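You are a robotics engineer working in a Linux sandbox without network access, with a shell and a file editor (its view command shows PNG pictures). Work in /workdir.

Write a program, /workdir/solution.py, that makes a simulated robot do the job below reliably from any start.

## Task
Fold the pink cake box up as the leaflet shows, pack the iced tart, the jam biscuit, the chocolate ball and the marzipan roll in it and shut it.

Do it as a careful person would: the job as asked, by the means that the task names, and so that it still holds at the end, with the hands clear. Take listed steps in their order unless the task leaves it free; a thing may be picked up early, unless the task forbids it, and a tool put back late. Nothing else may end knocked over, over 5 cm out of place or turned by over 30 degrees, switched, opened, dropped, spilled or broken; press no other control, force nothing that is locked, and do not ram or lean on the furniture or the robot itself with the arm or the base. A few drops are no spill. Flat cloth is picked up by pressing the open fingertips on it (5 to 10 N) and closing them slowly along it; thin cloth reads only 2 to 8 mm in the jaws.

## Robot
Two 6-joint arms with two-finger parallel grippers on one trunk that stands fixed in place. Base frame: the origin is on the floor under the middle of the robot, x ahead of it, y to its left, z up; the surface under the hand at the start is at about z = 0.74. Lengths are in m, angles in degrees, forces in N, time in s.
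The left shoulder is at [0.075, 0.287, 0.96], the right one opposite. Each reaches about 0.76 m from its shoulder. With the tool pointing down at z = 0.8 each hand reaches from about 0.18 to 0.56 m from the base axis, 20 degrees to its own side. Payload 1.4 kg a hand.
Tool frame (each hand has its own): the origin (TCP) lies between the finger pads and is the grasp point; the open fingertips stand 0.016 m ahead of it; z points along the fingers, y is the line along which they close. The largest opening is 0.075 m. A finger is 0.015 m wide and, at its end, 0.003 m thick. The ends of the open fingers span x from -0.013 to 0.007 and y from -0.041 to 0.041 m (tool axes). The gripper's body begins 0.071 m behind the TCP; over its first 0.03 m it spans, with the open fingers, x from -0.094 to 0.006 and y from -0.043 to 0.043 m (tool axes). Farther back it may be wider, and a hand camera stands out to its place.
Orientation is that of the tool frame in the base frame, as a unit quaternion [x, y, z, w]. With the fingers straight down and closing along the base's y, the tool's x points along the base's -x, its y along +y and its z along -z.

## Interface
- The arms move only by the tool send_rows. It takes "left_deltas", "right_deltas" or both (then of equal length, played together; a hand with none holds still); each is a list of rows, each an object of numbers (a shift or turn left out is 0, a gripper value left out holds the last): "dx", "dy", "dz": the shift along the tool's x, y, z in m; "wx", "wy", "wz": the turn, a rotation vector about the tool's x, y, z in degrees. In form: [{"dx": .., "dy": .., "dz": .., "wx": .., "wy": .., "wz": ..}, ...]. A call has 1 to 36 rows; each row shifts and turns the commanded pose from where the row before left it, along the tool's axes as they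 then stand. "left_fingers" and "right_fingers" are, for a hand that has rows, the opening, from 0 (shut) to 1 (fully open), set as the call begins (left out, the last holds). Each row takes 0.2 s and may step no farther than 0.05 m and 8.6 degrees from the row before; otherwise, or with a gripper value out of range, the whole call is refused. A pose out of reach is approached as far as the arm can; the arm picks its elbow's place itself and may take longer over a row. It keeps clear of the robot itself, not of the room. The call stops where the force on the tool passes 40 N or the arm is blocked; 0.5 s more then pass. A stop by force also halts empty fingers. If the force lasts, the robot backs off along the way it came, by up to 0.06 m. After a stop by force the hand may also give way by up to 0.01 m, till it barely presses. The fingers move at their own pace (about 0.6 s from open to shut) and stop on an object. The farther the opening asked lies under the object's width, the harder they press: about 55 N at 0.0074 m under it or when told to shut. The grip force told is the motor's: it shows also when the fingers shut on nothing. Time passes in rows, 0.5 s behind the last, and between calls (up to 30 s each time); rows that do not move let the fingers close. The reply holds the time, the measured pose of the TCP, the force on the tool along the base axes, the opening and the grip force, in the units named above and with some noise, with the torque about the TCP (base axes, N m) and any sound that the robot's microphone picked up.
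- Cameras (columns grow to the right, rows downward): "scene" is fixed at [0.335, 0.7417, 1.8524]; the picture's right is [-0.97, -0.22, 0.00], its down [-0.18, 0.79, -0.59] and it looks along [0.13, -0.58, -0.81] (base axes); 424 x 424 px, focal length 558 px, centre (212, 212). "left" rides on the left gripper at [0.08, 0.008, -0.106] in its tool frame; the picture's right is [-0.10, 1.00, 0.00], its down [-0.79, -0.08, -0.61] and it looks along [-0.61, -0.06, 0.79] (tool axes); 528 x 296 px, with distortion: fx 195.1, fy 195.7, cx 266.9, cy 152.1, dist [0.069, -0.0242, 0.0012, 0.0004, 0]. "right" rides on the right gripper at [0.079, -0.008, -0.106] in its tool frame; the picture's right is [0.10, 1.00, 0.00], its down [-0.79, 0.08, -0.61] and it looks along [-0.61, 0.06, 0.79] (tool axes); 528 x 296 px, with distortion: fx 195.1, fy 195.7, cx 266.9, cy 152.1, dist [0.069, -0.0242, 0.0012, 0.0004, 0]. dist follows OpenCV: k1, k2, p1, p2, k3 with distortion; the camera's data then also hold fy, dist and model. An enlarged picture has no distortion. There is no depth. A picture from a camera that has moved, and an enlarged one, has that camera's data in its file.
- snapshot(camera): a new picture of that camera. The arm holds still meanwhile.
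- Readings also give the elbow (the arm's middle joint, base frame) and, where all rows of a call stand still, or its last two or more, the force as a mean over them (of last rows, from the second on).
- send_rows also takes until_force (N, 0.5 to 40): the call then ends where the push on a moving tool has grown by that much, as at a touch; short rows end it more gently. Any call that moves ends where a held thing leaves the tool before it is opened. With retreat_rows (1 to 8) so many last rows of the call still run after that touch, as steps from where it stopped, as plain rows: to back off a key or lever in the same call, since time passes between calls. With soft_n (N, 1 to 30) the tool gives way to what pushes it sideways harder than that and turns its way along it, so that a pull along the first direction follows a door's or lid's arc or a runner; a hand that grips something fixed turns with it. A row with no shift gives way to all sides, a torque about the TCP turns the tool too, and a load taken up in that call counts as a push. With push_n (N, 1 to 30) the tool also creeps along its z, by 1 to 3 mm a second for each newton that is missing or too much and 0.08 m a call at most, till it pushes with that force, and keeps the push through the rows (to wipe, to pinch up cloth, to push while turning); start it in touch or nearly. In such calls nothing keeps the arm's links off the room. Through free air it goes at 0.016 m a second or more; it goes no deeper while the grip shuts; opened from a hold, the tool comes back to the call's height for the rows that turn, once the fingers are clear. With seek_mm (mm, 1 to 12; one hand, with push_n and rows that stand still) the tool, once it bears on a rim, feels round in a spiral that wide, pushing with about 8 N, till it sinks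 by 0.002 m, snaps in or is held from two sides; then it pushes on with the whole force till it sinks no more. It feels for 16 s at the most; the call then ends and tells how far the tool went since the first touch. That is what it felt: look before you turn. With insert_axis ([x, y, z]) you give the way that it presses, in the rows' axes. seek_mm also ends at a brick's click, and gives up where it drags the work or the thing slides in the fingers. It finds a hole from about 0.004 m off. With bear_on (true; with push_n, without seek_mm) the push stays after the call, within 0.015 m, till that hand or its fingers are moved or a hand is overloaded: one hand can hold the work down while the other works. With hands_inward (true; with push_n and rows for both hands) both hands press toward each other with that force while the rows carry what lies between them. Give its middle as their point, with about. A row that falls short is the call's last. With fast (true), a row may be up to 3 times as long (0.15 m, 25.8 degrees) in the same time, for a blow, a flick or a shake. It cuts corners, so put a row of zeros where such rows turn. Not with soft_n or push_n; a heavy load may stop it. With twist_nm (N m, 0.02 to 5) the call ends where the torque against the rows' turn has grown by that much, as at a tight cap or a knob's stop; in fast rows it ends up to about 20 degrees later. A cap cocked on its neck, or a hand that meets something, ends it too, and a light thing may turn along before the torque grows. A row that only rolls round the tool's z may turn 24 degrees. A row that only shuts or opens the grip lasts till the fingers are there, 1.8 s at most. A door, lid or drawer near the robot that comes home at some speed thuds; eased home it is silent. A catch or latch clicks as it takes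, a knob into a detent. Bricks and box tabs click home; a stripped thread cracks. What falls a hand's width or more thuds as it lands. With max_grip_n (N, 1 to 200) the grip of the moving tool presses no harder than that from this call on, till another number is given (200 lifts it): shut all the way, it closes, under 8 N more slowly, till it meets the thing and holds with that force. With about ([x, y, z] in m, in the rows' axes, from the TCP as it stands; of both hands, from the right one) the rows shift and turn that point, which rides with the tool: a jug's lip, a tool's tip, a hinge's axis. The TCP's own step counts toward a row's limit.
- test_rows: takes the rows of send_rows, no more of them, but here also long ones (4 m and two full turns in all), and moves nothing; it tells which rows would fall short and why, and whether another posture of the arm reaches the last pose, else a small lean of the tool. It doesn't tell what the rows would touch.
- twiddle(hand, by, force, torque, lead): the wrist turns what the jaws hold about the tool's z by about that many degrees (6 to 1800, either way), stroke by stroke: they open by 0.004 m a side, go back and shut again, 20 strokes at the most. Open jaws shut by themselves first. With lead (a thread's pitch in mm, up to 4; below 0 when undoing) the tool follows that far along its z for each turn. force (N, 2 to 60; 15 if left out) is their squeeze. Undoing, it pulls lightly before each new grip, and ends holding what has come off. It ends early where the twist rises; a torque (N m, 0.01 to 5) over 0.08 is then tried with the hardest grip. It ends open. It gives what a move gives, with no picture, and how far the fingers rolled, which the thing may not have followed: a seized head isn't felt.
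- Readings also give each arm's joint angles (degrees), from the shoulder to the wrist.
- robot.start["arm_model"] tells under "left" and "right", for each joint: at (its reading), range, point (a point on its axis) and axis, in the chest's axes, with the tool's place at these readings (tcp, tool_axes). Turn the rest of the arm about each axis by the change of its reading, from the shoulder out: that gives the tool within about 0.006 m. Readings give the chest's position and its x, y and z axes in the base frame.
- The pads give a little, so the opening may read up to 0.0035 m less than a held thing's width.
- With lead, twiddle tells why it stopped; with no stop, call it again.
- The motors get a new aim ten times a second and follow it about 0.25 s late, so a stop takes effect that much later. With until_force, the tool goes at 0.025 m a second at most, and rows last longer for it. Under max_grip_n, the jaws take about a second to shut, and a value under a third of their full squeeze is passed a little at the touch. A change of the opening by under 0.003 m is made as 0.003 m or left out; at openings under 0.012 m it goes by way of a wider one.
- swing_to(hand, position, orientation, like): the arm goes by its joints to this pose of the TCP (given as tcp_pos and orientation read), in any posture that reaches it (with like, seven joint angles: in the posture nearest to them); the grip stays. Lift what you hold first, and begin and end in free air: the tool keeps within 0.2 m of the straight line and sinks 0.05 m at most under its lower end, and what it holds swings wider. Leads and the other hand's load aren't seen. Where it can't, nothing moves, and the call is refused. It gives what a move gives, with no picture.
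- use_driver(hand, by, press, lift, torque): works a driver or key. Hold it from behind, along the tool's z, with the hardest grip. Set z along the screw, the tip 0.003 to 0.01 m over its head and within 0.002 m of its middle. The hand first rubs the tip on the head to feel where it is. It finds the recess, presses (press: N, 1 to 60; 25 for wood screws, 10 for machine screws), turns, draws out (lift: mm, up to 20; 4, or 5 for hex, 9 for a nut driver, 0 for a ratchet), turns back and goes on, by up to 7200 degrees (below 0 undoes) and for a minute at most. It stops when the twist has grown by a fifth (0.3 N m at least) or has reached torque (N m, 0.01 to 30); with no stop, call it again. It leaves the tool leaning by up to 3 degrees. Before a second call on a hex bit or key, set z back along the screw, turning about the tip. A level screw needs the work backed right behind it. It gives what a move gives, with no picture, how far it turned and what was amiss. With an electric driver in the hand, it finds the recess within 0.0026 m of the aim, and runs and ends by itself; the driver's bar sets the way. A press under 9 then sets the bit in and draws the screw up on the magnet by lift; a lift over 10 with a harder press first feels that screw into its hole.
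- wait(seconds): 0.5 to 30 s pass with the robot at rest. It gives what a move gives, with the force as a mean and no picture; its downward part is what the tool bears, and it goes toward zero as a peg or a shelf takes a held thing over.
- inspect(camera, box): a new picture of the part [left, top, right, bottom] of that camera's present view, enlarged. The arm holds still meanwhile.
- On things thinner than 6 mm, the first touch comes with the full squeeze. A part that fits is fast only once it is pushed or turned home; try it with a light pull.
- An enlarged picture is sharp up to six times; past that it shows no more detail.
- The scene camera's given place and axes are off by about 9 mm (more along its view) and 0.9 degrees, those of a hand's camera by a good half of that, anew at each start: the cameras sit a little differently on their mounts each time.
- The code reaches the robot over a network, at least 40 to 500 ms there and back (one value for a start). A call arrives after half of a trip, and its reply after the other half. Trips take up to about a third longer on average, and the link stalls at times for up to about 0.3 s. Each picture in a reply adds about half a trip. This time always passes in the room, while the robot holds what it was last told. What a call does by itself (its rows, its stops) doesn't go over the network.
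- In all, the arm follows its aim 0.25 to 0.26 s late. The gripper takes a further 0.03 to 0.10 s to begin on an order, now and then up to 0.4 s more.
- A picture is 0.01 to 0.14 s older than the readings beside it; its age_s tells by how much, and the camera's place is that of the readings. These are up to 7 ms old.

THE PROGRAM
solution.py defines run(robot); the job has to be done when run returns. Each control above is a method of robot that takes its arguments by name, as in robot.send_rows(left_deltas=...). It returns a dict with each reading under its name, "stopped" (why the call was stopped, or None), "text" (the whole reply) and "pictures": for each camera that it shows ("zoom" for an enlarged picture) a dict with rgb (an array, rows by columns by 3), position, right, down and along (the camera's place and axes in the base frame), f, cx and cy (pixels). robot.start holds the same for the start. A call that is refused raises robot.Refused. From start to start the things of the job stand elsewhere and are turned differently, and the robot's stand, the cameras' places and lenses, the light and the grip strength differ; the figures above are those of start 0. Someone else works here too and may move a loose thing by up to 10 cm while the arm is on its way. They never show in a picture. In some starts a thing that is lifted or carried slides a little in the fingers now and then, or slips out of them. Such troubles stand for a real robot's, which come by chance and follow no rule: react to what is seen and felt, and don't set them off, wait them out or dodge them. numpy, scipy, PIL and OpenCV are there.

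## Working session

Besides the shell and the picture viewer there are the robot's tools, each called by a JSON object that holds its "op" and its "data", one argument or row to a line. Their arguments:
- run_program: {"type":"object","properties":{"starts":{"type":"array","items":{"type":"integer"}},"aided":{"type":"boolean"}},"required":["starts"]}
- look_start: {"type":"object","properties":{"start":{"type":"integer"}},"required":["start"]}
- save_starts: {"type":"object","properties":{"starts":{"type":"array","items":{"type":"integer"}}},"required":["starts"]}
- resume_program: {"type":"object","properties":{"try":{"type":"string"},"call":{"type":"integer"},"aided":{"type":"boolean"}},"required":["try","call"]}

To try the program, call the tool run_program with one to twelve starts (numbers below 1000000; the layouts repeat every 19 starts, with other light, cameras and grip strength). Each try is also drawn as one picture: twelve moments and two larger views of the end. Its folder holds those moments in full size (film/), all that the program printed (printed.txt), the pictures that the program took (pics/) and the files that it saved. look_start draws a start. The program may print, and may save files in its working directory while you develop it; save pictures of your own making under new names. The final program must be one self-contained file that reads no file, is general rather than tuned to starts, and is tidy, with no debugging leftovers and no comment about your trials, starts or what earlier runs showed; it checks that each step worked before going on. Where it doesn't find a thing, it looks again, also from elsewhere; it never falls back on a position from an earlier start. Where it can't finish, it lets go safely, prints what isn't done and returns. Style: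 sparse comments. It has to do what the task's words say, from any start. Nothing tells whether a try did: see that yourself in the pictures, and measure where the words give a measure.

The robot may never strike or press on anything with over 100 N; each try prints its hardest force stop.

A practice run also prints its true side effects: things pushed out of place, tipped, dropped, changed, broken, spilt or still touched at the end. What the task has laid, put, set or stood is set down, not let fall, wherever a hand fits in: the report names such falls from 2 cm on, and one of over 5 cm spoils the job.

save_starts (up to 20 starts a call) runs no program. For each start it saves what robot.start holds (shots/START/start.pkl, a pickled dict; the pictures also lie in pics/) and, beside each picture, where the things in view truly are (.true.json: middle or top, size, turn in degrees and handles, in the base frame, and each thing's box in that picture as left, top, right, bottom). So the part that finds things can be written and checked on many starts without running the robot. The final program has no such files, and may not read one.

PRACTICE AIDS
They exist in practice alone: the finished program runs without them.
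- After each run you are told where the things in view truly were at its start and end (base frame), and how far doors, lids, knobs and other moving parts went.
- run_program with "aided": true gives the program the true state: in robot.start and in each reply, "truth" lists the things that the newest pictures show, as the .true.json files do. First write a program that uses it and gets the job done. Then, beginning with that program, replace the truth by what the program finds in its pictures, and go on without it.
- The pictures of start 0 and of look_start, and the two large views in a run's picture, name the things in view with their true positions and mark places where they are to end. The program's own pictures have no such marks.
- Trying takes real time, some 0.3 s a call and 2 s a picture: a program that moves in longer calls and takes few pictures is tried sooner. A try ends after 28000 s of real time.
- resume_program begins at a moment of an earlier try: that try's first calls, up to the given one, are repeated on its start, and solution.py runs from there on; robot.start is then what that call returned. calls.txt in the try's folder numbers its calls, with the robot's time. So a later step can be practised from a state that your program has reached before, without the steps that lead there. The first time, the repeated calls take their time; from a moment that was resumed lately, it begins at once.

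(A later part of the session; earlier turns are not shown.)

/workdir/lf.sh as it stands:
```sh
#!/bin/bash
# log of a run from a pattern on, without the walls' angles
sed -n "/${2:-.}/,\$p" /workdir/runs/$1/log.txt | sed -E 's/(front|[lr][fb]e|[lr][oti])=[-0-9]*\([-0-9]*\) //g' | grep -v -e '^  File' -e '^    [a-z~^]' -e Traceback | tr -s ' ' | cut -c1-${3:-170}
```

```bash
cd /workdir; ./lf.sh 084_start12; ./lf.sh 084_start3 'ck set_box' 140 | head -70
```

```text
5 4s found l [ 8.8 28.3 213.5] f [-0. -0. -0.] w75 | | [324 172 -30] [319 169 -30]
17 26s found l [ 17.3 -18.7 212.4] f [-0. -0. 0.] w75 | | [344 213 -36] [335 212 -36]
29 47s found l [ 28. -55. 211.7] f [ 0. -0. 0.] w75 | | [366 245 -42] [356 244 -42]
41 68s found l [ 26.8 -79.5 214.1] f [ 0. -0. 0.] w75 | | [387 262 -46] [376 262 -47]
 ~~~~~~~~~~~~~~~^^
core.Failure: the blank does not slide into place

== ck set_box call 328 t 552.6
330 555s iced tart plan [ 12. 24. -30. 38.] | lid=-43(-44) tuck=0(2) lw=11(17) | [340 141 39] [336 141 38]
332 568s saw 0.80 [3. 0.7 0. ] None | lid=-43(-44) tuck=0(2) lw=11(17) | [340 141 39] [336 141 38]
334 570s saw 0.78 [-0.7 1.5 0. ] None | lid=-43(-44) tuck=0(2) lw=11(17) | [340 141 39] [336 141 38]
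336 574s touch -5.9 | lid=-43(-44) tuck=0(2) lw=11(17) | [340 141 39] [336 141 38]
337 577s before [-3.5 -1. -5.2] | lid=-43(-44) tuck=0(2) lw=11(17) | [340 141 39] [336 141 38]
338 581s offset 2.6 -2.7 -4.9 | lid=-43(-44) tuck=0(2) lw=11(17) | [340 141 39] [336 141 38]
339 581s grip [ 4.4 -0. 3.4] r [-136.6 -399.6 8.9] f [-0.3 0.1 0.1] w46 | lid=-43(-44) tuck=0(2) lw=11(17) | [340 141 39] [336 141 38]
 look#342 r ok=True shift 74 n132 sp0.001 bare0.04 su18 0.8s front=89(97)
 look#344 r ok=True shift 42 n76 sp0.000 bare0.03 su2 0.9s lid=-43(-50)
 look#346 r ok=True shift 3 n120 sp0.013 bare0.04 su2 0.1s back=89(99) lid=-43(-53)
350 596s down r [ 18.2 -39.1 9.8] f [ 1. 0.2 -2.4] w43 | back=89(99) lid=-43(-53) | [281 234 37] [283 243 37]
352 600s down r [ 16.1 -33.2 9.4] f [-0.1 -0.1 -1.4] w43 | back=89(99) lid=-43(-53) | [281 234 37] [283 243 37]
354 603s down r [ 12.6 -27.9 9.3] f [-1. -0.5 -0.6] w43 | back=89(99) lid=-43(-53) | [281 234 37] [283 243 37]
358 608s saw 0.87 [-2.2 -6. 0. ] None | back=89(99) lid=-43(-53) | [281 234 37] [283 243 37]
358 608s jam biscuit plan [14. 20. 80. 0.] | back=89(99) lid=-43(-53) | [281 234 37] [283 243 37]
360 614s saw 0.80 [3.8 1.5 0. ] None | back=89(99) lid=-43(-53) lw=11(12) | [281 234 37] [283 243 37]
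362 616s saw 0.81 [ 0. -0.7 0. ] None | back=89(99) lid=-43(-53) lw=11(12) | [281 234 37] [283 243 37]
364 620s touch -3.8 | back=89(99) lid=-43(-53) lw=11(12) | [281 234 37] [283 243 37]
365 622s before [-4.3 -1.3 -5.6] | back=89(99) lid=-43(-53) lw=11(12) | [281 234 37] [283 243 37]
366 626s offset 2.9 5.3 -5.7 | back=89(99) lid=-43(-53) lw=11(12) | [281 234 37] [283 243 37]
367 626s grip [4.7 0.1 4.3] r [-182.4 -421.4 9.7] f [-0.1 0.1 -1. ] w39 | back=89(99) lid=-43(-53) lw=11(12) | [281 234 37] [283 243 37]
373 634s down r [-164.1 -507.6 3.3] f [ 0.2 -0.2 -0.8] w39 | back=89(99) lid=-43(-53) lw=11(12) | [281 234 37] [283 243 37]
377 639s saw 0.84 [-2.2 -0.8 0. ] None | back=89(99) lid=-43(-53) lw=11(12) | [281 234 37] [283 243 37]
377 639s jam biscuit plan [ 15. 24. -30. 60.] | back=89(99) lid=-43(-53) lw=11(12) | [281 234 37] [283 243 37]
379 643s saw 0.88 [-0.7 0. 0. ] None | back=89(99) lid=-43(-53) lw=11(12) | [281 234 37] [283 243 37]
381 644s saw 0.86 [ 0.8 -1.5 0. ] None | back=89(99) lid=-43(-53) lw=11(12) | [281 234 37] [283 243 37]
383 649s touch -1.4 | back=89(99) lid=-43(-53) lw=11(12) | [281 234 37] [283 243 37]
384 652s before [-4.6 0.9 -7. ] | back=89(99) lid=-43(-53) lw=11(12) | [281 234 37] [283 243 37]
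385 655s offset 5.5 -1.2 -8.2 | back=89(99) lid=-43(-53) lw=11(12) | [281 234 37] [283 243 37]
386 655s grip [ 7. -0. 5.8] r [-161.4 -514.1 12.2] f [ 0.6 -0.6 -2.2] w38 | back=89(99) lid=-43(-53) lw=11(12) | [281 234 37] [283 243 37]
392 665s down r [-148.5 -434.6 3.9] f [ 0.2 -0.1 -1. ] w39 | back=89(99) lid=-43(-53) lw=11(12) | [281 234 37] [283 243 37]
396 670s saw 0.83 [-0.7 0. 0. ] None | back=89(99) lid=-43(-53) lw=11(12) | [281 234 37] [283 243 37]
396 670s jam biscuit plan [ 15. 24. 60. -30.] | back=89(99) lid=-43(-53) lw=11(12) | [281 234 37] [283 243 37]
398 673s saw 0.84 [ 0. -1.5 0. ] None | back=89(99) lid=-43(-53) lw=11(12) | [281 234 37] [283 243 37]
400 674s saw 0.84 [-0.7 -0.7 0. ] None | back=89(99) lid=-43(-53) lw=11(12) | [281 234 37] [283 243 37]
402 678s touch -0.4 | back=89(99) lid=-43(-53) lw=11(12) | [281 234 37] [283 243 37]
403 681s before [-4.6 -1.2 -7.3] | back=89(99) lid=-43(-53) lw=11(12) | [281 234 37] [283 243 37]
404 685s offset 4.8 3.8 -7.5 | back=89(99) lid=-43(-53) lw=11(12) | [281 234 37] [283 243 37]
405 685s grip [6.8 0.1 5.2] r [-144.6 -437.6 11.5] f [-0.2 0.2 -1.1] w39 | back=89(99) lid=-43(-53) lw=11(12) | [281 234 37] [283 243 37]
411 694s down r [-163.1 -506.9 3.4] f [ 0.4 -0.2 -1. ] w39 | back=89(99) lid=-43(-53) lw=11(12) | [281 234 37] [283 243 37]
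415 699s saw 0.89 [0. 0. 0.] None | back=89(99) lid=-43(-53) lw=11(12) | [281 234 37] [283 243 37]
415 699s jam biscuit plan [15. 24. 40. 60.] | back=89(99) lid=-43(-53) lw=11(12) | [281 234 37] [283 243 37]
417 705s saw 0.85 [0. 3.8 0. ] None | back=89(99) lid=-43(-53) lw=11(12) | [281 234 37] [283 243 37]
419 706s saw 0.83 [-0.8 1.5 0. ] None | back=89(99) lid=-43(-53) lw=11(12) | [281 234 37] [283 243 37]
421 710s touch -0.2 | back=89(99) lid=-43(-53) lw=11(12) | [281 234 37] [283 243 37]
422 713s before [-3.6 -0.8 -6.9] | back=89(99) lid=-43(-53) lw=11(12) | [281 234 37] [283 243 37]
423 717s offset 4.2 2.1 -7.4 | back=89(99) lid=-43(-53) lw=11(12) | [281 234 37] [283 243 37]
424 717s grip [6.7 0. 5.1] r [-155.7 -504.4 11.4] f [ 0.3 0. -1.4] w39 | back=89(99) lid=-43(-53) lw=11(12) | [281 234 37] [283 243 37]
430 724s down r [-148.3 -434.8 3.6] f [ 0.3 0. -0.9] w39 | back=89(99) lid=-43(-53) lw=11(12) | [281 234 37] [283 243 37]
434 728s saw 0.83 [0. 1.5 0. ] None | back=89(99) lid=-43(-53) lw=11(12) | [281 234 37] [283 243 37]
434 728s jam biscuit plan [ 15. 24. 60. -30.] | back=89(99) lid=-43(-53) lw=11(12) | [281 234 37] [283 243 37]
436 732s saw 0.84 [ 0. -1.5 0. ] None | back=89(99) lid=-43(-53) lw=11(12) | [281 234 37] [283 243 37]
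438 733s saw 0.84 [-0.7 0. 0. ] None | back=89(99) lid=-43(-53) lw=11(12) | [281 234 37] [283 243 37]
440 737s touch 0.3 | back=89(99) lid=-43(-53) lw=11(12) | [281 234 37] [283 243 37]
441 740s before [-3.8 -0.5 -6.4] | back=89(99) lid=-43(-53) lw=11(12) | [281 234 37] [283 243 37]
442 744s offset 2.9 2.6 -6.1 | back=89(99) lid=-43(-53) lw=11(12) | [281 234 37] [283 243 37]
443 744s grip [5.1 0. 4.4] r [-145.9 -436.1 10.1] f [ 0.5 0.1 -1.3] w41 | back=89(99) lid=-43(-53) lw=11(12) | [281 234 37] [283 243 37]
449 753s down r [-164.5 -506.9 3.5] f [ 0.3 -0.2 -1. ] w41 | back=89(99) lid=-43(-53) lw=11(12) | [281 234 37] [283 243 37]
453 758s saw 0.89 [-1.5 -0.7 0. ] None | back=89(99) lid=-43(-53) lw=11(12) | [281 234 37] [283 243 37]
453 758s jam biscuit plan [ 15. 24. -30. 60.] | back=89(99) lid=-43(-53) lw=11(12) | [281 234 37] [283 243 37]
455 762s saw 0.88 [-0.7 0. 0. ] None | back=89(99) lid=-43(-53) lw=11(12) | [281 234 37] [283 243 37]
457 763s saw 0.86 [0. 0. 0.] None | back=89(99) lid=-43(-53) lw=11(12) | [281 234 37] [283 243 37]
459 768s touch -0.3 | back=89(99) lid=-43(-53) lw=11(12) | [281 234 37] [283 243 37]
460 770s before [-3.6 -1.1 -6.3] | back=89(99) lid=-43(-53) lw=11(12) | [281 234 37] [283 243 37]
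461 774s offset 4.2 -2.9 -7.5 | back=89(99) lid=-43(-53) lw=11(12) | [281 234 37] [283 243 37]
462 774s grip [ 6.8 -0. 5.2] r [-160.6 -509.6 11.5] f [ 0.2 -0.2 -1.6] w41 | back=89(99) lid=-43(-53) lw=11(12) | [281 234 37] [283 243 37]
468 784s down r [-148.8 -434.4 3.8] f [ 0.7 -0.1 -1.5] w41 | back=89(99) lid=-43(-53) lw=11(12) | [281 234 37] [283 243 37]
472 788s saw 0.83 [0.7 3.7 0. ] None | back=89(99) lid=-43(-53) lw=11(12) | [281 234 37] [283 243 37]
472 788s jam biscuit plan [ 15. 24. 60. -30.] | back=89(99) lid=-43(-53) lw=11(12) | [281 234 37] [283 243 37]
```

View /workdir/runs/084_start12/film.png

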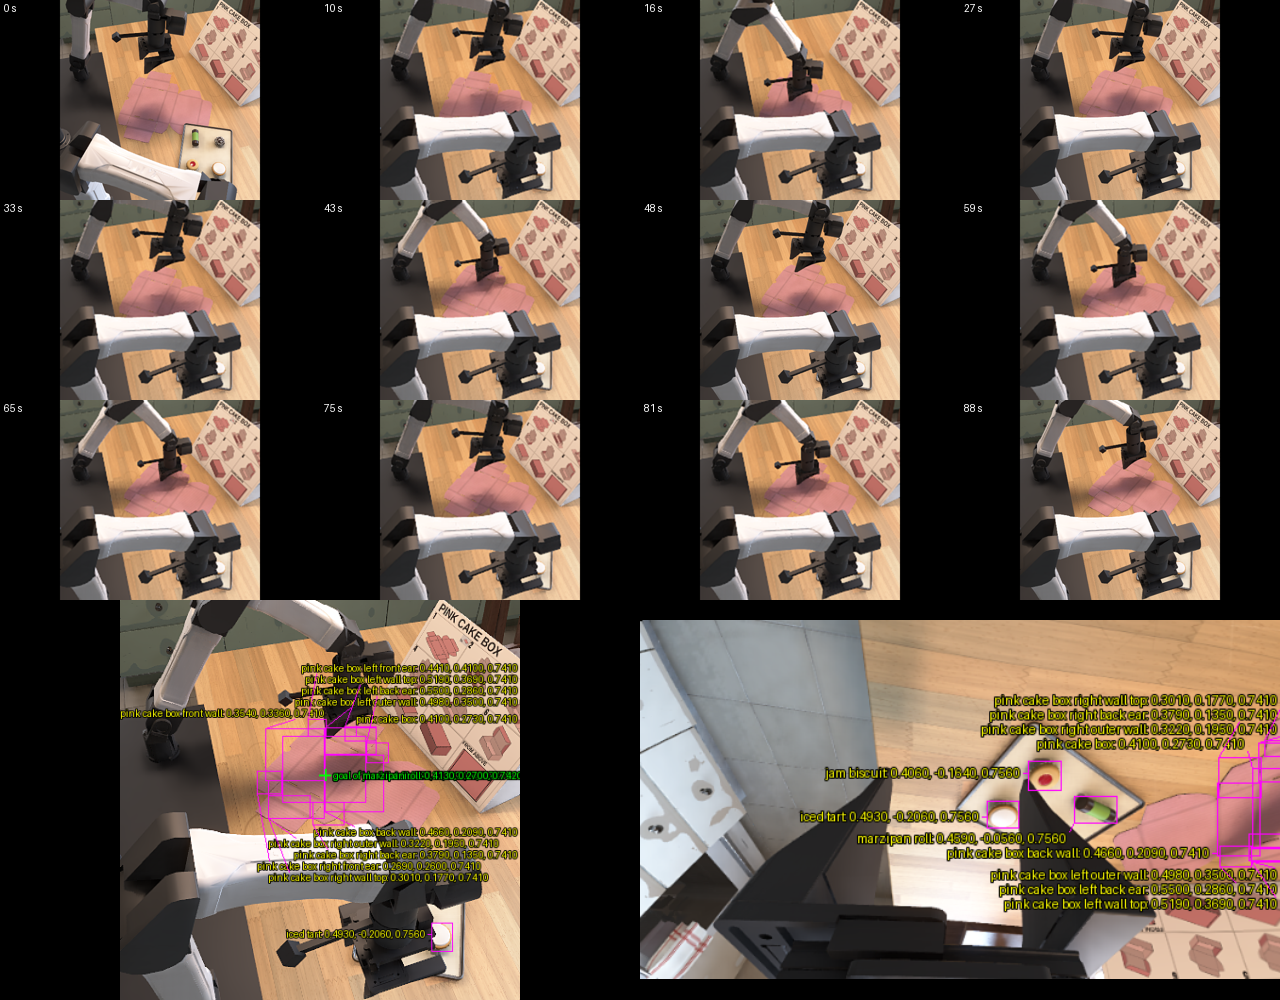

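```bash
cd /workdir && wc -l src/*.py && cat src/h_job.py src/d_hands.py
```

```text
  222 src/a_geometry.py
  252 src/b_vision.py
  332 src/c_rig.py
  105 src/d_hands.py
  355 src/e_fold.py
  190 src/f_pack.py
  225 src/g_shut.py
   70 src/h_job.py
 1751 total


# ---------------------------------------------------------------- the job

class Job(Closer):
    def survey(self):
        """Searches the table for the box from above, from several places if need be."""
        for place_ in ((330, 190), (330, 330), (400, 60), (430, 220)):
            self.travel(self.left, (vec(*place_, 960), hand(0, X, -15)), 75)
            scene = Picture(self.robot.snapshot(camera='scene')['pictures']['scene'])
            self.state[:2] = 400, place_[1]
            if self.adopt(self.search(self.left, self.snapshot(self.left), 192, np.arange(-180, 180, 8), scene)):
                self.note('found', self.left)
                return
        raise Failure('the box is not to be found')

    def find_blank(self):
        self.park(self.right)
        for _ in range(4):
            self.survey()
            goal = self.in_free_area(420, 200 if self.state[2] > -12 else 280, self.state[2])[:2]
            if np.linalg.norm(self.state[:2] - goal) < 25:
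                return
            self.drag(goal)
        raise Failure('the blank does not slide into place')

    def set_box(self):
        arm, grip = self.left, (vec(-12, 88, 28), hand(0, X, 15))
        self.hover(arm, grip[0] + 60 * Z, grip[1])
        self.go(arm, grip, opening=40, step=15)
        self.move(arm, opening=0)
        self.carry(arm, (grip[0] + Z, grip[1]), PACK_POSE)
        self.move(arm, opening=40)
        self.withdraw(arm)
        self.move(arm, opening=75)
        self.look(arm)
        self.note('set', arm)
        self.park(arm)

    def pack(self):
        self.cakes, self.places, self.surveys = {}, [], 0
        for name in CAKES:
            self.pack_cake(name)
        self.park(self.right)

    def crease_lid(self):
        self.clamp_lid()
        self.steer_lid(self.left, SIDE_CLAMP, -5, vec(338, 142, 12))
        self.crease_tuck()
        self.fold_right_wing()

    def hand_over_lid(self):
        self.steer_lid(self.left, SIDE_CLAMP, 15, self.state[BOX].copy())
        self.fork_tuck()
        self.move(self.left, opening=40)
        self.withdraw(self.left, 90)
        self.expect('left wing', 10, 8)
        self.steer_lid(self.right, FORK, -3, LID_POSE)

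    def close_lid(self):
        self.lower_lid()
        self.shut_lid()
        self.withdraw(self.left)
        self.peer(self.left, vec(0, 170, 130), hand(-90, heading(-90), 42), 'lid', (91, 75, 55))
        self.note('end', self.left)
        for arm in self.arms:
            self.park(arm)

    STEPS = ('find_blank', 'fold_front', 'fold_back', 'fold_ears', 'fold_right_side', 'fold_left_side', 'set_box', 'pack',
             'crease_lid', 'hand_over_lid', 'close_lid')
# ---------------------------------------------------------------- moves; poses are in the box's frame unless named otherwise

FREE_NEAR, FREE_FAR, FREE_RIGHT = 180, 628, 32


def hand(yaw, toward=X, lean=0):
    """Tool axes, fingers down: the camera behind the heading yaw, the tips swung by lean toward a direction."""
    return rot(np.cross(toward, Z), lean) @ rot(Z, yaw) @ DOWN


def pad(R, direction, opening=75):
    """The tool's point at the end of the finger pad that lies toward a direction."""
    return np.sign(R[:, 1] @ direction) * opening / 2 * Y


def lower_corner(R):
    return np.clip(-60 * R[2, 0], -5, 5) * X


def astride(inward, camera_side, skew=0):
    """Tool axes, on the flat blank, with a pad on each face of the card and the fingers pointing inward."""
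    return rot(Z, skew) @ np.c_[camera_side, np.cross(inward, camera_side), inward]


def family(flap):
    return [flap] + [name for child, panel in PANELS.items() if panel[0] == flap for name in family(child)]


class Hands(Rig):
    def note(self, *a):
        pass

    def rim(self):
        return place(self.state[ANGLES], RIM, RIM_OWNER)[0]

    def held(self, panel, point, R, shape=None):
        """The pose of a hand that holds a panel at a point of the flat blank."""
        o, F = panel_frames(self.angles(shape or {}))[panel]
        return o + F @ point, F @ R

    def go(self, arm, *poses, force=O, at=O, **options):
        return self.move(arm, *[self.aim(arm, *pose, force, at) for pose in poses], **options)

    def travel(self, arm, goal, opening):
        height = max(self.rim()[:, 2].max(), 40) + 30
        return self.move(arm, *self.transit(arm, goal, height), opening=opening, step=40, swing=8.2)

    def park(self, arm):
        self.travel(arm, (vec(300, 460 if arm is self.left else -300, 950), DOWN), None)

    def peer(self, arm, point, R, *guesses, at=O):
        """Goes to a pose by the box with open fingers and looks at it from there."""
        self.travel(arm, within_reach(arm.side, *self.aim(arm, point, R, at=at)), 75)
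        if not self.look(arm, *guesses):
            raise Failure('the box is lost from sight')

    def hover(self, arm, point, R, *guesses, at=O):
        """Peers until the box is found where it was expected."""
        for _ in range(3):
            self.peer(arm, point, R, *guesses, at=at)
            if np.linalg.norm(self.where(arm, at) - point) < 15:
                return
        raise Failure(f'the {arm.name} hand does not get to the box')

    def pin(self, arm, spot, R, force=12):
        """Holds the card down with the shut fingers."""
        at = lower_corner(R)
        self.hover(arm, spot - 95 * R[:, 2], R, at=at)
        self.go(arm, (spot - 85 * R[:, 2], R), at=at, opening=0, pause=1)
        self.go(arm, (spot - 13 * R[:, 2], R), at=at, step=20)
        touch, pressed = (self.aim(arm, spot + CARD * Z, R, -f * Z, at)[0] for f in (0, force))
        force *= 132 / max(132, np.linalg.norm(pressed - touch))
        self.go(arm, (spot + CARD * Z, R), at=at, step=5)
        self.move(arm, *[self.aim(arm, spot + CARD * Z, R, -f * force * Z, at) for f in (0.33, 0.67, 1)], step=12)

    def withdraw(self, arm, distance=85, opening=None):
        """Lets off any push and draws the hand back along its fingers."""
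        tip, R = self.pose(arm)
        back = within_reach(arm.side, *self.aim_world(arm, tip - distance * R[:, 2], R))
        self.move(arm, self.aim_world(arm, tip, R), back, opening=opening)

    def in_free_area(self, x, y, yaw):
        """The nearest pose at which the box keeps off the robot, the tray and the leaflet."""
        reach = self.rim() @ rot(Z, yaw).T
        x = max(min(x, FREE_FAR - reach[:, 0].max()), FREE_NEAR - reach[:, 0].min())
        return vec(x, max(y, FREE_RIGHT - reach[:, 1].min()), yaw)

    def carry(self, arm, pose, goal, force=O):
        """Takes the box along to a pose (x, y, yaw) with a hand that holds it."""
        start, path = self.state[BOX].copy(), []
        for share in np.linspace(0, 1, 2 + int(abs(goal[2] - start[2]) / 12)):
            self.state[BOX] = self.in_free_area(*(start + share * (goal - start)))
            path.append(self.aim(arm, *pose, force))
        self.move(arm, *path, step=14, swing=5, pause=1)
        self.loosen(5, 3)

    def drag(self, goal, force=6):
        """Slides the flat blank's middle to a place (x, y)."""
        arm, R = self.left, hand(-self.state[2])
        self.pin(arm, O, R, force)
        spot, shift = self.where(arm) * [1, 1, 0] + CARD * Z, np.r_[goal - self.state[:2], 0]
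        self.state[:2] = goal
        self.go(arm, (spot, R), force=force * (0.8 * box_frame(self.state)[1].T @ unit(shift) - Z), step=12, pause=1)
        self.withdraw(arm)
        self.loosen(10, 5)
```

```bash
cd /workdir && cat src/c_rig.py
```

```text
# ---------------------------------------------------------------- the robot and what it knows

BOX, ANGLES = slice(0, 3), slice(3, 3 + len(FLAPS))
Fit = namedtuple('Fit', 'score inliers spill bare surprise state covariance')
FINGER_APEXES = np.array([[3, -38.75, -2.3], [3, 38.75, -2.3]])


class Arm:
    def __init__(self, name, start):
        self.name, self.side = name, 1 if name == 'left' else -1
        first = ANGLES.stop + (12 if self.side < 0 else 0)
        self.offsets, self.mount_errors = slice(first, first + 6), slice(first + 6, first + 12)
        self.read(start)
        self.command = self.sent = self.reading
        self.sag, self.drag, self.adrift = np.zeros(6), np.zeros(6), False
        self.looked_from = self.joints
        self.calibrations = 0
        (tip, R), picture = self.reading, Picture(start['pictures'][name])
        self.mount = R.T @ (picture.position - tip), R.T @ picture.axes

    def read(self, reply):
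        R = Rotation.from_quat(reply[self.name + '_orientation']).as_matrix()
        self.reading = np.array(reply[self.name + '_tcp_pos']) * 1000 + R @ TIP, R
        self.joints = inverse(self.side, *self.reading)
        self.width = reply[self.name + '_width'] * 1000

    def lead(self, pose):
        """Takes a pose as the next command; returns what to send so that sag and friction are made up for."""
        joints = inverse(self.side, *pose, REACH)
        self.drag = np.clip(self.drag + (joints - inverse(self.side, *self.command, REACH)) / 2, -JOINT_DRAG, JOINT_DRAG)
        self.command = pose
        return forward(self.side, np.clip(joints + self.sag + self.drag, JOINT_RANGE[:, 0] + 1, JOINT_RANGE[:, 1] - 1))

    def strain(self):
        return inverse(self.side, *self.sent) - self.joints - self.sag - self.drag

    def trim(self):
        """Learns the joints' sag while the hand bears on nothing, or after a stop where the robot's own command lies."""
        self.sag = self.sag + self.strain()
        if self.adrift or np.abs(self.sag).max() > 2.5:
            self.command, self.sent = self.reading, forward(self.side, self.joints + self.drag)
            self.sag, self.adrift = np.zeros(6), False

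    def halt(self):
        self.command = self.sent = self.reading
        self.adrift = True

    def camera_mount(self, state):
        errors = state[self.mount_errors]
        return self.mount[0] + errors[:3], turn(errors[3:]) @ self.mount[1]

    def camera(self, state, joints=None):
        tip, R = forward(self.side, (self.joints if joints is None else joints) + state[self.offsets])
        position, axes = self.camera_mount(state)
        return tip + R @ position, R @ axes


def box_frame(state):
    return vec(state[0], state[1], TABLE), rot(Z, state[2])


def assume(state, covariance, index, value, doubt):
    state[index] = value
    covariance[index, :] = covariance[:, index] = 0
    covariance[index, index] = doubt ** 2


def linearise(function, state, indices):
    value = function(state)
    J = np.zeros((len(value), len(state)))
    for i in indices:
        J[:, i] = (function(state + 0.01 * np.eye(len(state))[i]) - value) / 0.01
    return J


def rows_between(start, goal, step, swing):
    """Rows that take the fingertips straight to the goal, each with the pose it ends in."""
    (tip0, R0), (tip1, R1) = start, goal
    w = rotvec(R0.T @ R1)
    n = max(1, int(np.ceil(max(np.linalg.norm(tip1 - tip0) / step, np.linalg.norm(w) / swing))))
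    poses = [(tip0 + (tip1 - tip0) * k / n, R0 @ turn(w * k / n)) for k in range(n + 1)]
    rows = []
    for (a, A), (b, B) in zip(poses, poses[1:]):
        shift = A.T @ (b - B @ TIP - a + A @ TIP) / 1000
        rows.append((dict(zip(('dx', 'dy', 'dz', 'wx', 'wy', 'wz'), map(float, (*shift, *w / n)))), (b, B)))
    return rows


class Rig:
    """Keeps one Kalman estimate of the box's pose, its flaps' angles and each arm's joint and camera errors."""

    def __init__(self, robot):
        self.robot = robot
        self.left, self.right = self.arms = [Arm(name, robot.start) for name in ('left', 'right')]
        self.state = np.zeros(ANGLES.stop + 24)
        arm_errors = [1.2, 1.2, 1.2, 1.8, 1.8, 1.8, 4, 4, 4, 0.35, 0.35, 0.35]
        self.covariance = np.diag(vec(100, 100, 30, *[0.05] * len(FLAPS), *arm_errors * 2) ** 2)
        self.stopped, self.clicks, self.fixed = None, 0, set()

    def angle(self, flap):
        return self.state[ANGLES][FLAPS.index(flap)]

    def doubt(self, flap):
        return np.sqrt(np.diag(self.covariance)[ANGLES][FLAPS.index(flap)])

    def expect(self, flap, angle, doubt):
        assume(self.state, self.covariance, ANGLES.start + FLAPS.index(flap), angle, doubt)

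    def loosen(self, shift, yaw):
        self.covariance[BOX, BOX] += np.diag([shift, shift, yaw]) ** 2

    def angles(self, shape):
        return [shape.get(flap, angle) for flap, angle in zip(FLAPS, self.state[ANGLES])]

    def on(self, panel, point, shape=None):
        """Where a point of the flat blank lies in the box's frame, as it's folded now or with some other angles."""
        o, R = panel_frames(self.angles(shape or {}))[panel]
        return o + R @ point

    def to_world(self, point, R):
        o, B = box_frame(self.state)
        return o + B @ point, B @ R

    def pose(self, arm):
        """Where the fingertips truly are, in the base frame."""
        return forward(arm.side, arm.joints + self.state[arm.offsets])

    def where(self, arm, at=O):
        (o, B), (tip, R) = box_frame(self.state), self.pose(arm)
        return B.T @ (tip + R @ at - o)

    def aim_world(self, arm, point, R, force=O, at=O):
        """The command that brings the tool's point `at` there and lets it push with that force."""
        joints = inverse(arm.side, point - R @ at, R)
        torques = jacobian(arm.side, joints).T @ np.r_[force, np.cross(R @ at, force)]
        return forward(arm.side, joints - self.state[arm.offsets] + np.degrees(torques / JOINT_STIFFNESS))

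    def aim(self, arm, point, R, force=O, at=O):
        return self.aim_world(arm, *self.to_world(point, R), box_frame(self.state)[1] @ force, at)

    def push(self, arm):
        """The force that the joints' deflection tells of, in the box's axes."""
        weights = 1 / vec(6, 8, 7, 0.7, 0.7, 0.7)
        torques = JOINT_STIFFNESS * np.radians(arm.strain())
        J = jacobian(arm.side, arm.joints)[:3]
        return box_frame(self.state)[1].T @ np.linalg.lstsq(J.T * weights[:, None], weights * torques, rcond=None)[0]

    def take(self, reply):
        for arm in self.arms:
            arm.read(reply)
        self.stopped = reply['stopped'] or ('out of reach' if 'out of reach' in reply['text'] else None)
        self.clicks += reply['text'].count('click')
        return reply

    def run(self, paths, step=25, swing=7.5, openings=None, pause=0, **options):
        """Plays the arms' lists of commands together; tells whether they ran to their end."""
        plans = {}
        for arm, path in paths.items():
            plans[arm], path = [], [arm.lead(pose) for pose in path]
            for start, goal in zip([arm.sent] + path, path or [arm.sent]):
                plans[arm] += rows_between(start, goal, step, swing)
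        length = max(map(len, plans.values())) + pause
        for first in range(0, length, 36):
            arguments = dict(options)
            for arm, plan in plans.items():
                plan += [({'dx': 0.0}, plan[-1][1])] * (length - len(plan))
                arguments[arm.name + '_deltas'] = [row for row, _ in plan[first:first + 36]]
                arm.sent = plan[first:first + 36][-1][1]
            for arm, opening in (openings or {}).items():
                arguments[arm.name + '_fingers'] = float(np.clip(opening / 75, 0, 1))
            self.take(self.robot.send_rows(**arguments))
            if self.stopped:
                self.recover(plans)
                return False
        return True

    def recover(self, movers):
        """A stop takes the push off both hands; the one that only held something gets its push back."""
        reason = self.stopped
        holders = {arm: [arm.command] for arm in self.arms if arm not in movers and arm.name not in reason}
        for arm in movers if reason == 'out of reach' else self.arms:
            arm.halt()
        if reason != 'out of reach' and any(np.linalg.norm(path[0][0] - arm.reading[0]) > 12 for arm, path in holders.items()):
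            self.run(holders, step=12)
        self.stopped = reason

    def move(self, arm, *path, opening=None, **options):
        return self.run({arm: list(path)}, openings=None if opening is None else {arm: opening}, **options)

    def wait(self, seconds):
        self.take(self.robot.wait(seconds=seconds))

    def transit(self, arm, goal, height):
        """Commands that rise to a height over the table, swing over by the joints and come down on the goal."""
        def raised(tip, R):
            overhang = max(0, np.max(BALL_RADII[7:] - HAND_BALLS @ R[2]))
            return within_reach(arm.side, vec(*tip[:2], max(tip[2], TABLE + height + overhang)), R)

        ends = [raised(*arm.command), raised(*goal)]
        first, last = (inverse(arm.side, *pose) for pose in ends)
        path = [ends[0]]
        n = int(np.ceil(max(np.abs(last - first).max() / 14, np.linalg.norm(ends[1][0] - ends[0][0]) / 70, 1)))
        path += [raised(*forward(arm.side, first + (last - first) * k / n)) for k in range(1, n + 1)]
        return [pose for before, pose in zip([arm.command] + path, path + [goal])
                if np.linalg.norm(pose[0] - before[0]) + np.linalg.norm(pose[1] - before[1]) > 1e-3]

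    def snapshot(self, arm):
        picture = Picture(self.robot.snapshot(camera=arm.name)['pictures'][arm.name])
        R = picture.axes @ arm.mount[1].T
        arm.joints = inverse(arm.side, picture.position - R @ arm.mount[0], R)
        moved = np.minimum(np.abs(arm.joints - arm.looked_from) / 25, 1)
        self.covariance[arm.offsets, arm.offsets] += np.diag(0.04 * moved + 0.002)
        arm.looked_from = arm.joints
        if not self.stopped:
            arm.trim()
        if arm.width > 74 and arm.calibrations < 4:
            self.calibrate(arm, picture)
        return self.mask_hands(arm, picture)

    def mask_hands(self, arm, picture):
        position, axes = arm.camera(self.state)
        for each in self.arms:
            tip, R = self.pose(each)
            hulls = [tip + hull @ R.T for hull in hand_hulls(each.width)]
            if each is not arm:
                balls = arm_balls(each.side, each.joints + self.state[each.offsets])
                hulls += [centre + 1.3 * radius * np.r_[np.eye(3), -np.eye(3)] for centre, radius in zip(balls, BALL_RADII[:12])]
            picture.hide([(hull - position) @ axes for hull in hulls], 5 if each is arm else 12)
        return picture

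    def update(self, function, indices, value, doubt, gate):
        """Corrects the estimate by a measured value of a function of it, unless that is too far off."""
        J = linearise(function, self.state, indices)
        spread, surprise = J @ self.covariance @ J.T + doubt ** 2 * np.eye(len(J)), value - function(self.state)
        if surprise @ np.linalg.solve(spread, surprise) > gate:
            return False
        gain = self.covariance @ J.T @ np.linalg.inv(spread)
        self.state = self.state + gain @ surprise
        self.covariance = self.covariance - gain @ J @ self.covariance
        return True

    def feel_table(self, arm, at, height):
        """Learns from a light touch at a known height."""
        def level(state):
            tip, R = forward(arm.side, arm.joints + state[arm.offsets])
            return (tip + R @ at)[2:] - TABLE

        self.note(f'touch {level(self.state)[0] - height:.1f}')
        self.update(level, np.r_[arm.offsets], height, 1, 30)

    def calibrate(self, arm, picture):
        """Learns how the camera sits from where it sees the open fingertips."""
        def apexes(state):
            position, axes = arm.camera_mount(state)
            return picture.project((FINGER_APEXES - position) @ axes).ravel()

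        seen = picture.fingertips(picture.project((FINGER_APEXES - arm.mount[0]) @ arm.mount[1]))
        if seen is not None:
            arm.calibrations += self.update(apexes, np.r_[arm.mount_errors], seen.ravel(), 0.8, 20)

    def view(self, arm, state=None):
        """The camera's pose in the box's frame."""
        state = self.state if state is None else state
        (o, B), (position, axes) = box_frame(state), arm.camera(state)
        return B.T @ (position - o), B.T @ axes

    def fit(self, arm, picture, state, covariance, spans=(20, 12, 6, 4, 3, 3)):
        """Corrects an estimate by a picture and rates the result."""
        position, axes = self.view(arm, state)

        def seen(other):
            p, R = self.view(arm, other)
            return np.r_[p - position, rotvec(R @ axes.T), other[ANGLES] - state[ANGLES]]

        J = linearise(seen, state, np.r_[BOX, ANGLES, arm.offsets, arm.mount_errors])
        spread = J @ covariance @ J.T + np.diag(np.r_[[0.3] * 3, [0.1] * 3, [0.01] * len(FLAPS)]) ** 2
        change, left, inliers = fit_box(picture, position, axes, state[ANGLES], spread, spans)
        mask = picture.silhouette(position + change[:3], turn(change[3:6]) @ axes, state[ANGLES] + change[6:])
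        core = cv2.erode(mask, np.ones((5, 5), np.uint8)) > 0
        around = cv2.dilate(mask, np.ones((41, 41), np.uint8)) > cv2.dilate(mask, np.ones((7, 7), np.uint8))
        patches = cv2.connectedComponents(np.uint8(picture.pink))[1]
        joined = np.isin(patches, np.unique(patches[picture.pink & core]))
        pink = max(np.sum(picture.pink & core), 1)
        spill, bare = np.sum(joined & around) / pink, np.sum((picture.evidence < 0) & core) / pink
        surprise = change @ np.linalg.solve(spread, change)
        gain = covariance @ J.T @ np.linalg.inv(spread)
        return Fit(inliers + np.sum(picture.evidence * mask, dtype=int) / 25 - surprise / 2, inliers, spill, bare, surprise,
                   state + gain @ change, covariance - gain @ (spread - left) @ gain.T)

    def search(self, arm, picture, reach, yaws, scene=None):
        """Fits for a box that may lie anywhere around, its free flaps in doubt."""
        views = [(picture, *arm.camera(self.state))] + ([(scene, scene.position, scene.axes)] if scene else [])
        fits = []
        for pose in search_box(views, self.state[ANGLES], self.state[BOX], reach, yaws):
            state, covariance = self.state.copy(), self.covariance + np.diag(self.play(6)) ** 2
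            for i in range(3):
                assume(state, covariance, i, pose[i], (20, 20, 8)[i])
            fit = self.fit(arm, picture, state, covariance, (30, 20, 12, 6, 4, 3, 3))
            o, B = box_frame(fit.state)
            extra = scene.agreement(B.T @ (scene.position - o), B.T @ scene.axes, fit.state[ANGLES]) / 25 if scene else 0
            fits.append(fit._replace(score=fit.score + extra - 15))
        return fits

    def play(self, degrees):
        """A doubt for each entry of the state that is the angle of a bent flap which nothing holds."""
        doubts = np.zeros(len(self.state))
        doubts[ANGLES] = [degrees * (abs(self.angle(flap)) > 4 and flap not in self.fixed) for flap in FLAPS]
        return doubts

    def adopt(self, fits):
        self.best = best = max(fits, key=lambda fit: fit.score)
        if best.inliers < 25 or best.spill > 0.06:
            return False
        self.state, self.covariance = best.state, best.covariance
        return True

    def look(self, arm, flap=None, angles=(None,), doubt=5):
        """Updates the estimate from a new picture, trying each of several angles for a flap."""
        return self.judge(arm, self.snapshot(arm), flap, angles, doubt)

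    def judge(self, arm, picture, flap, angles, doubt):
        self.covariance += np.diag(self.play(1)) ** 2
        fits = []
        for angle in angles:
            state, covariance = self.state.copy(), self.covariance.copy()
            if flap:
                assume(state, covariance, ANGLES.start + FLAPS.index(flap), angle, doubt)
            fits.append(self.fit(arm, picture, state, covariance))
        best = max(fits, key=lambda fit: fit.score)
        if best.inliers < 45 or best.spill > 0.015 or best.surprise > 30:
            fits += self.search(arm, picture, 132, self.state[2] + np.arange(-48, 49, 6))
        return self.adopt(fits)
```

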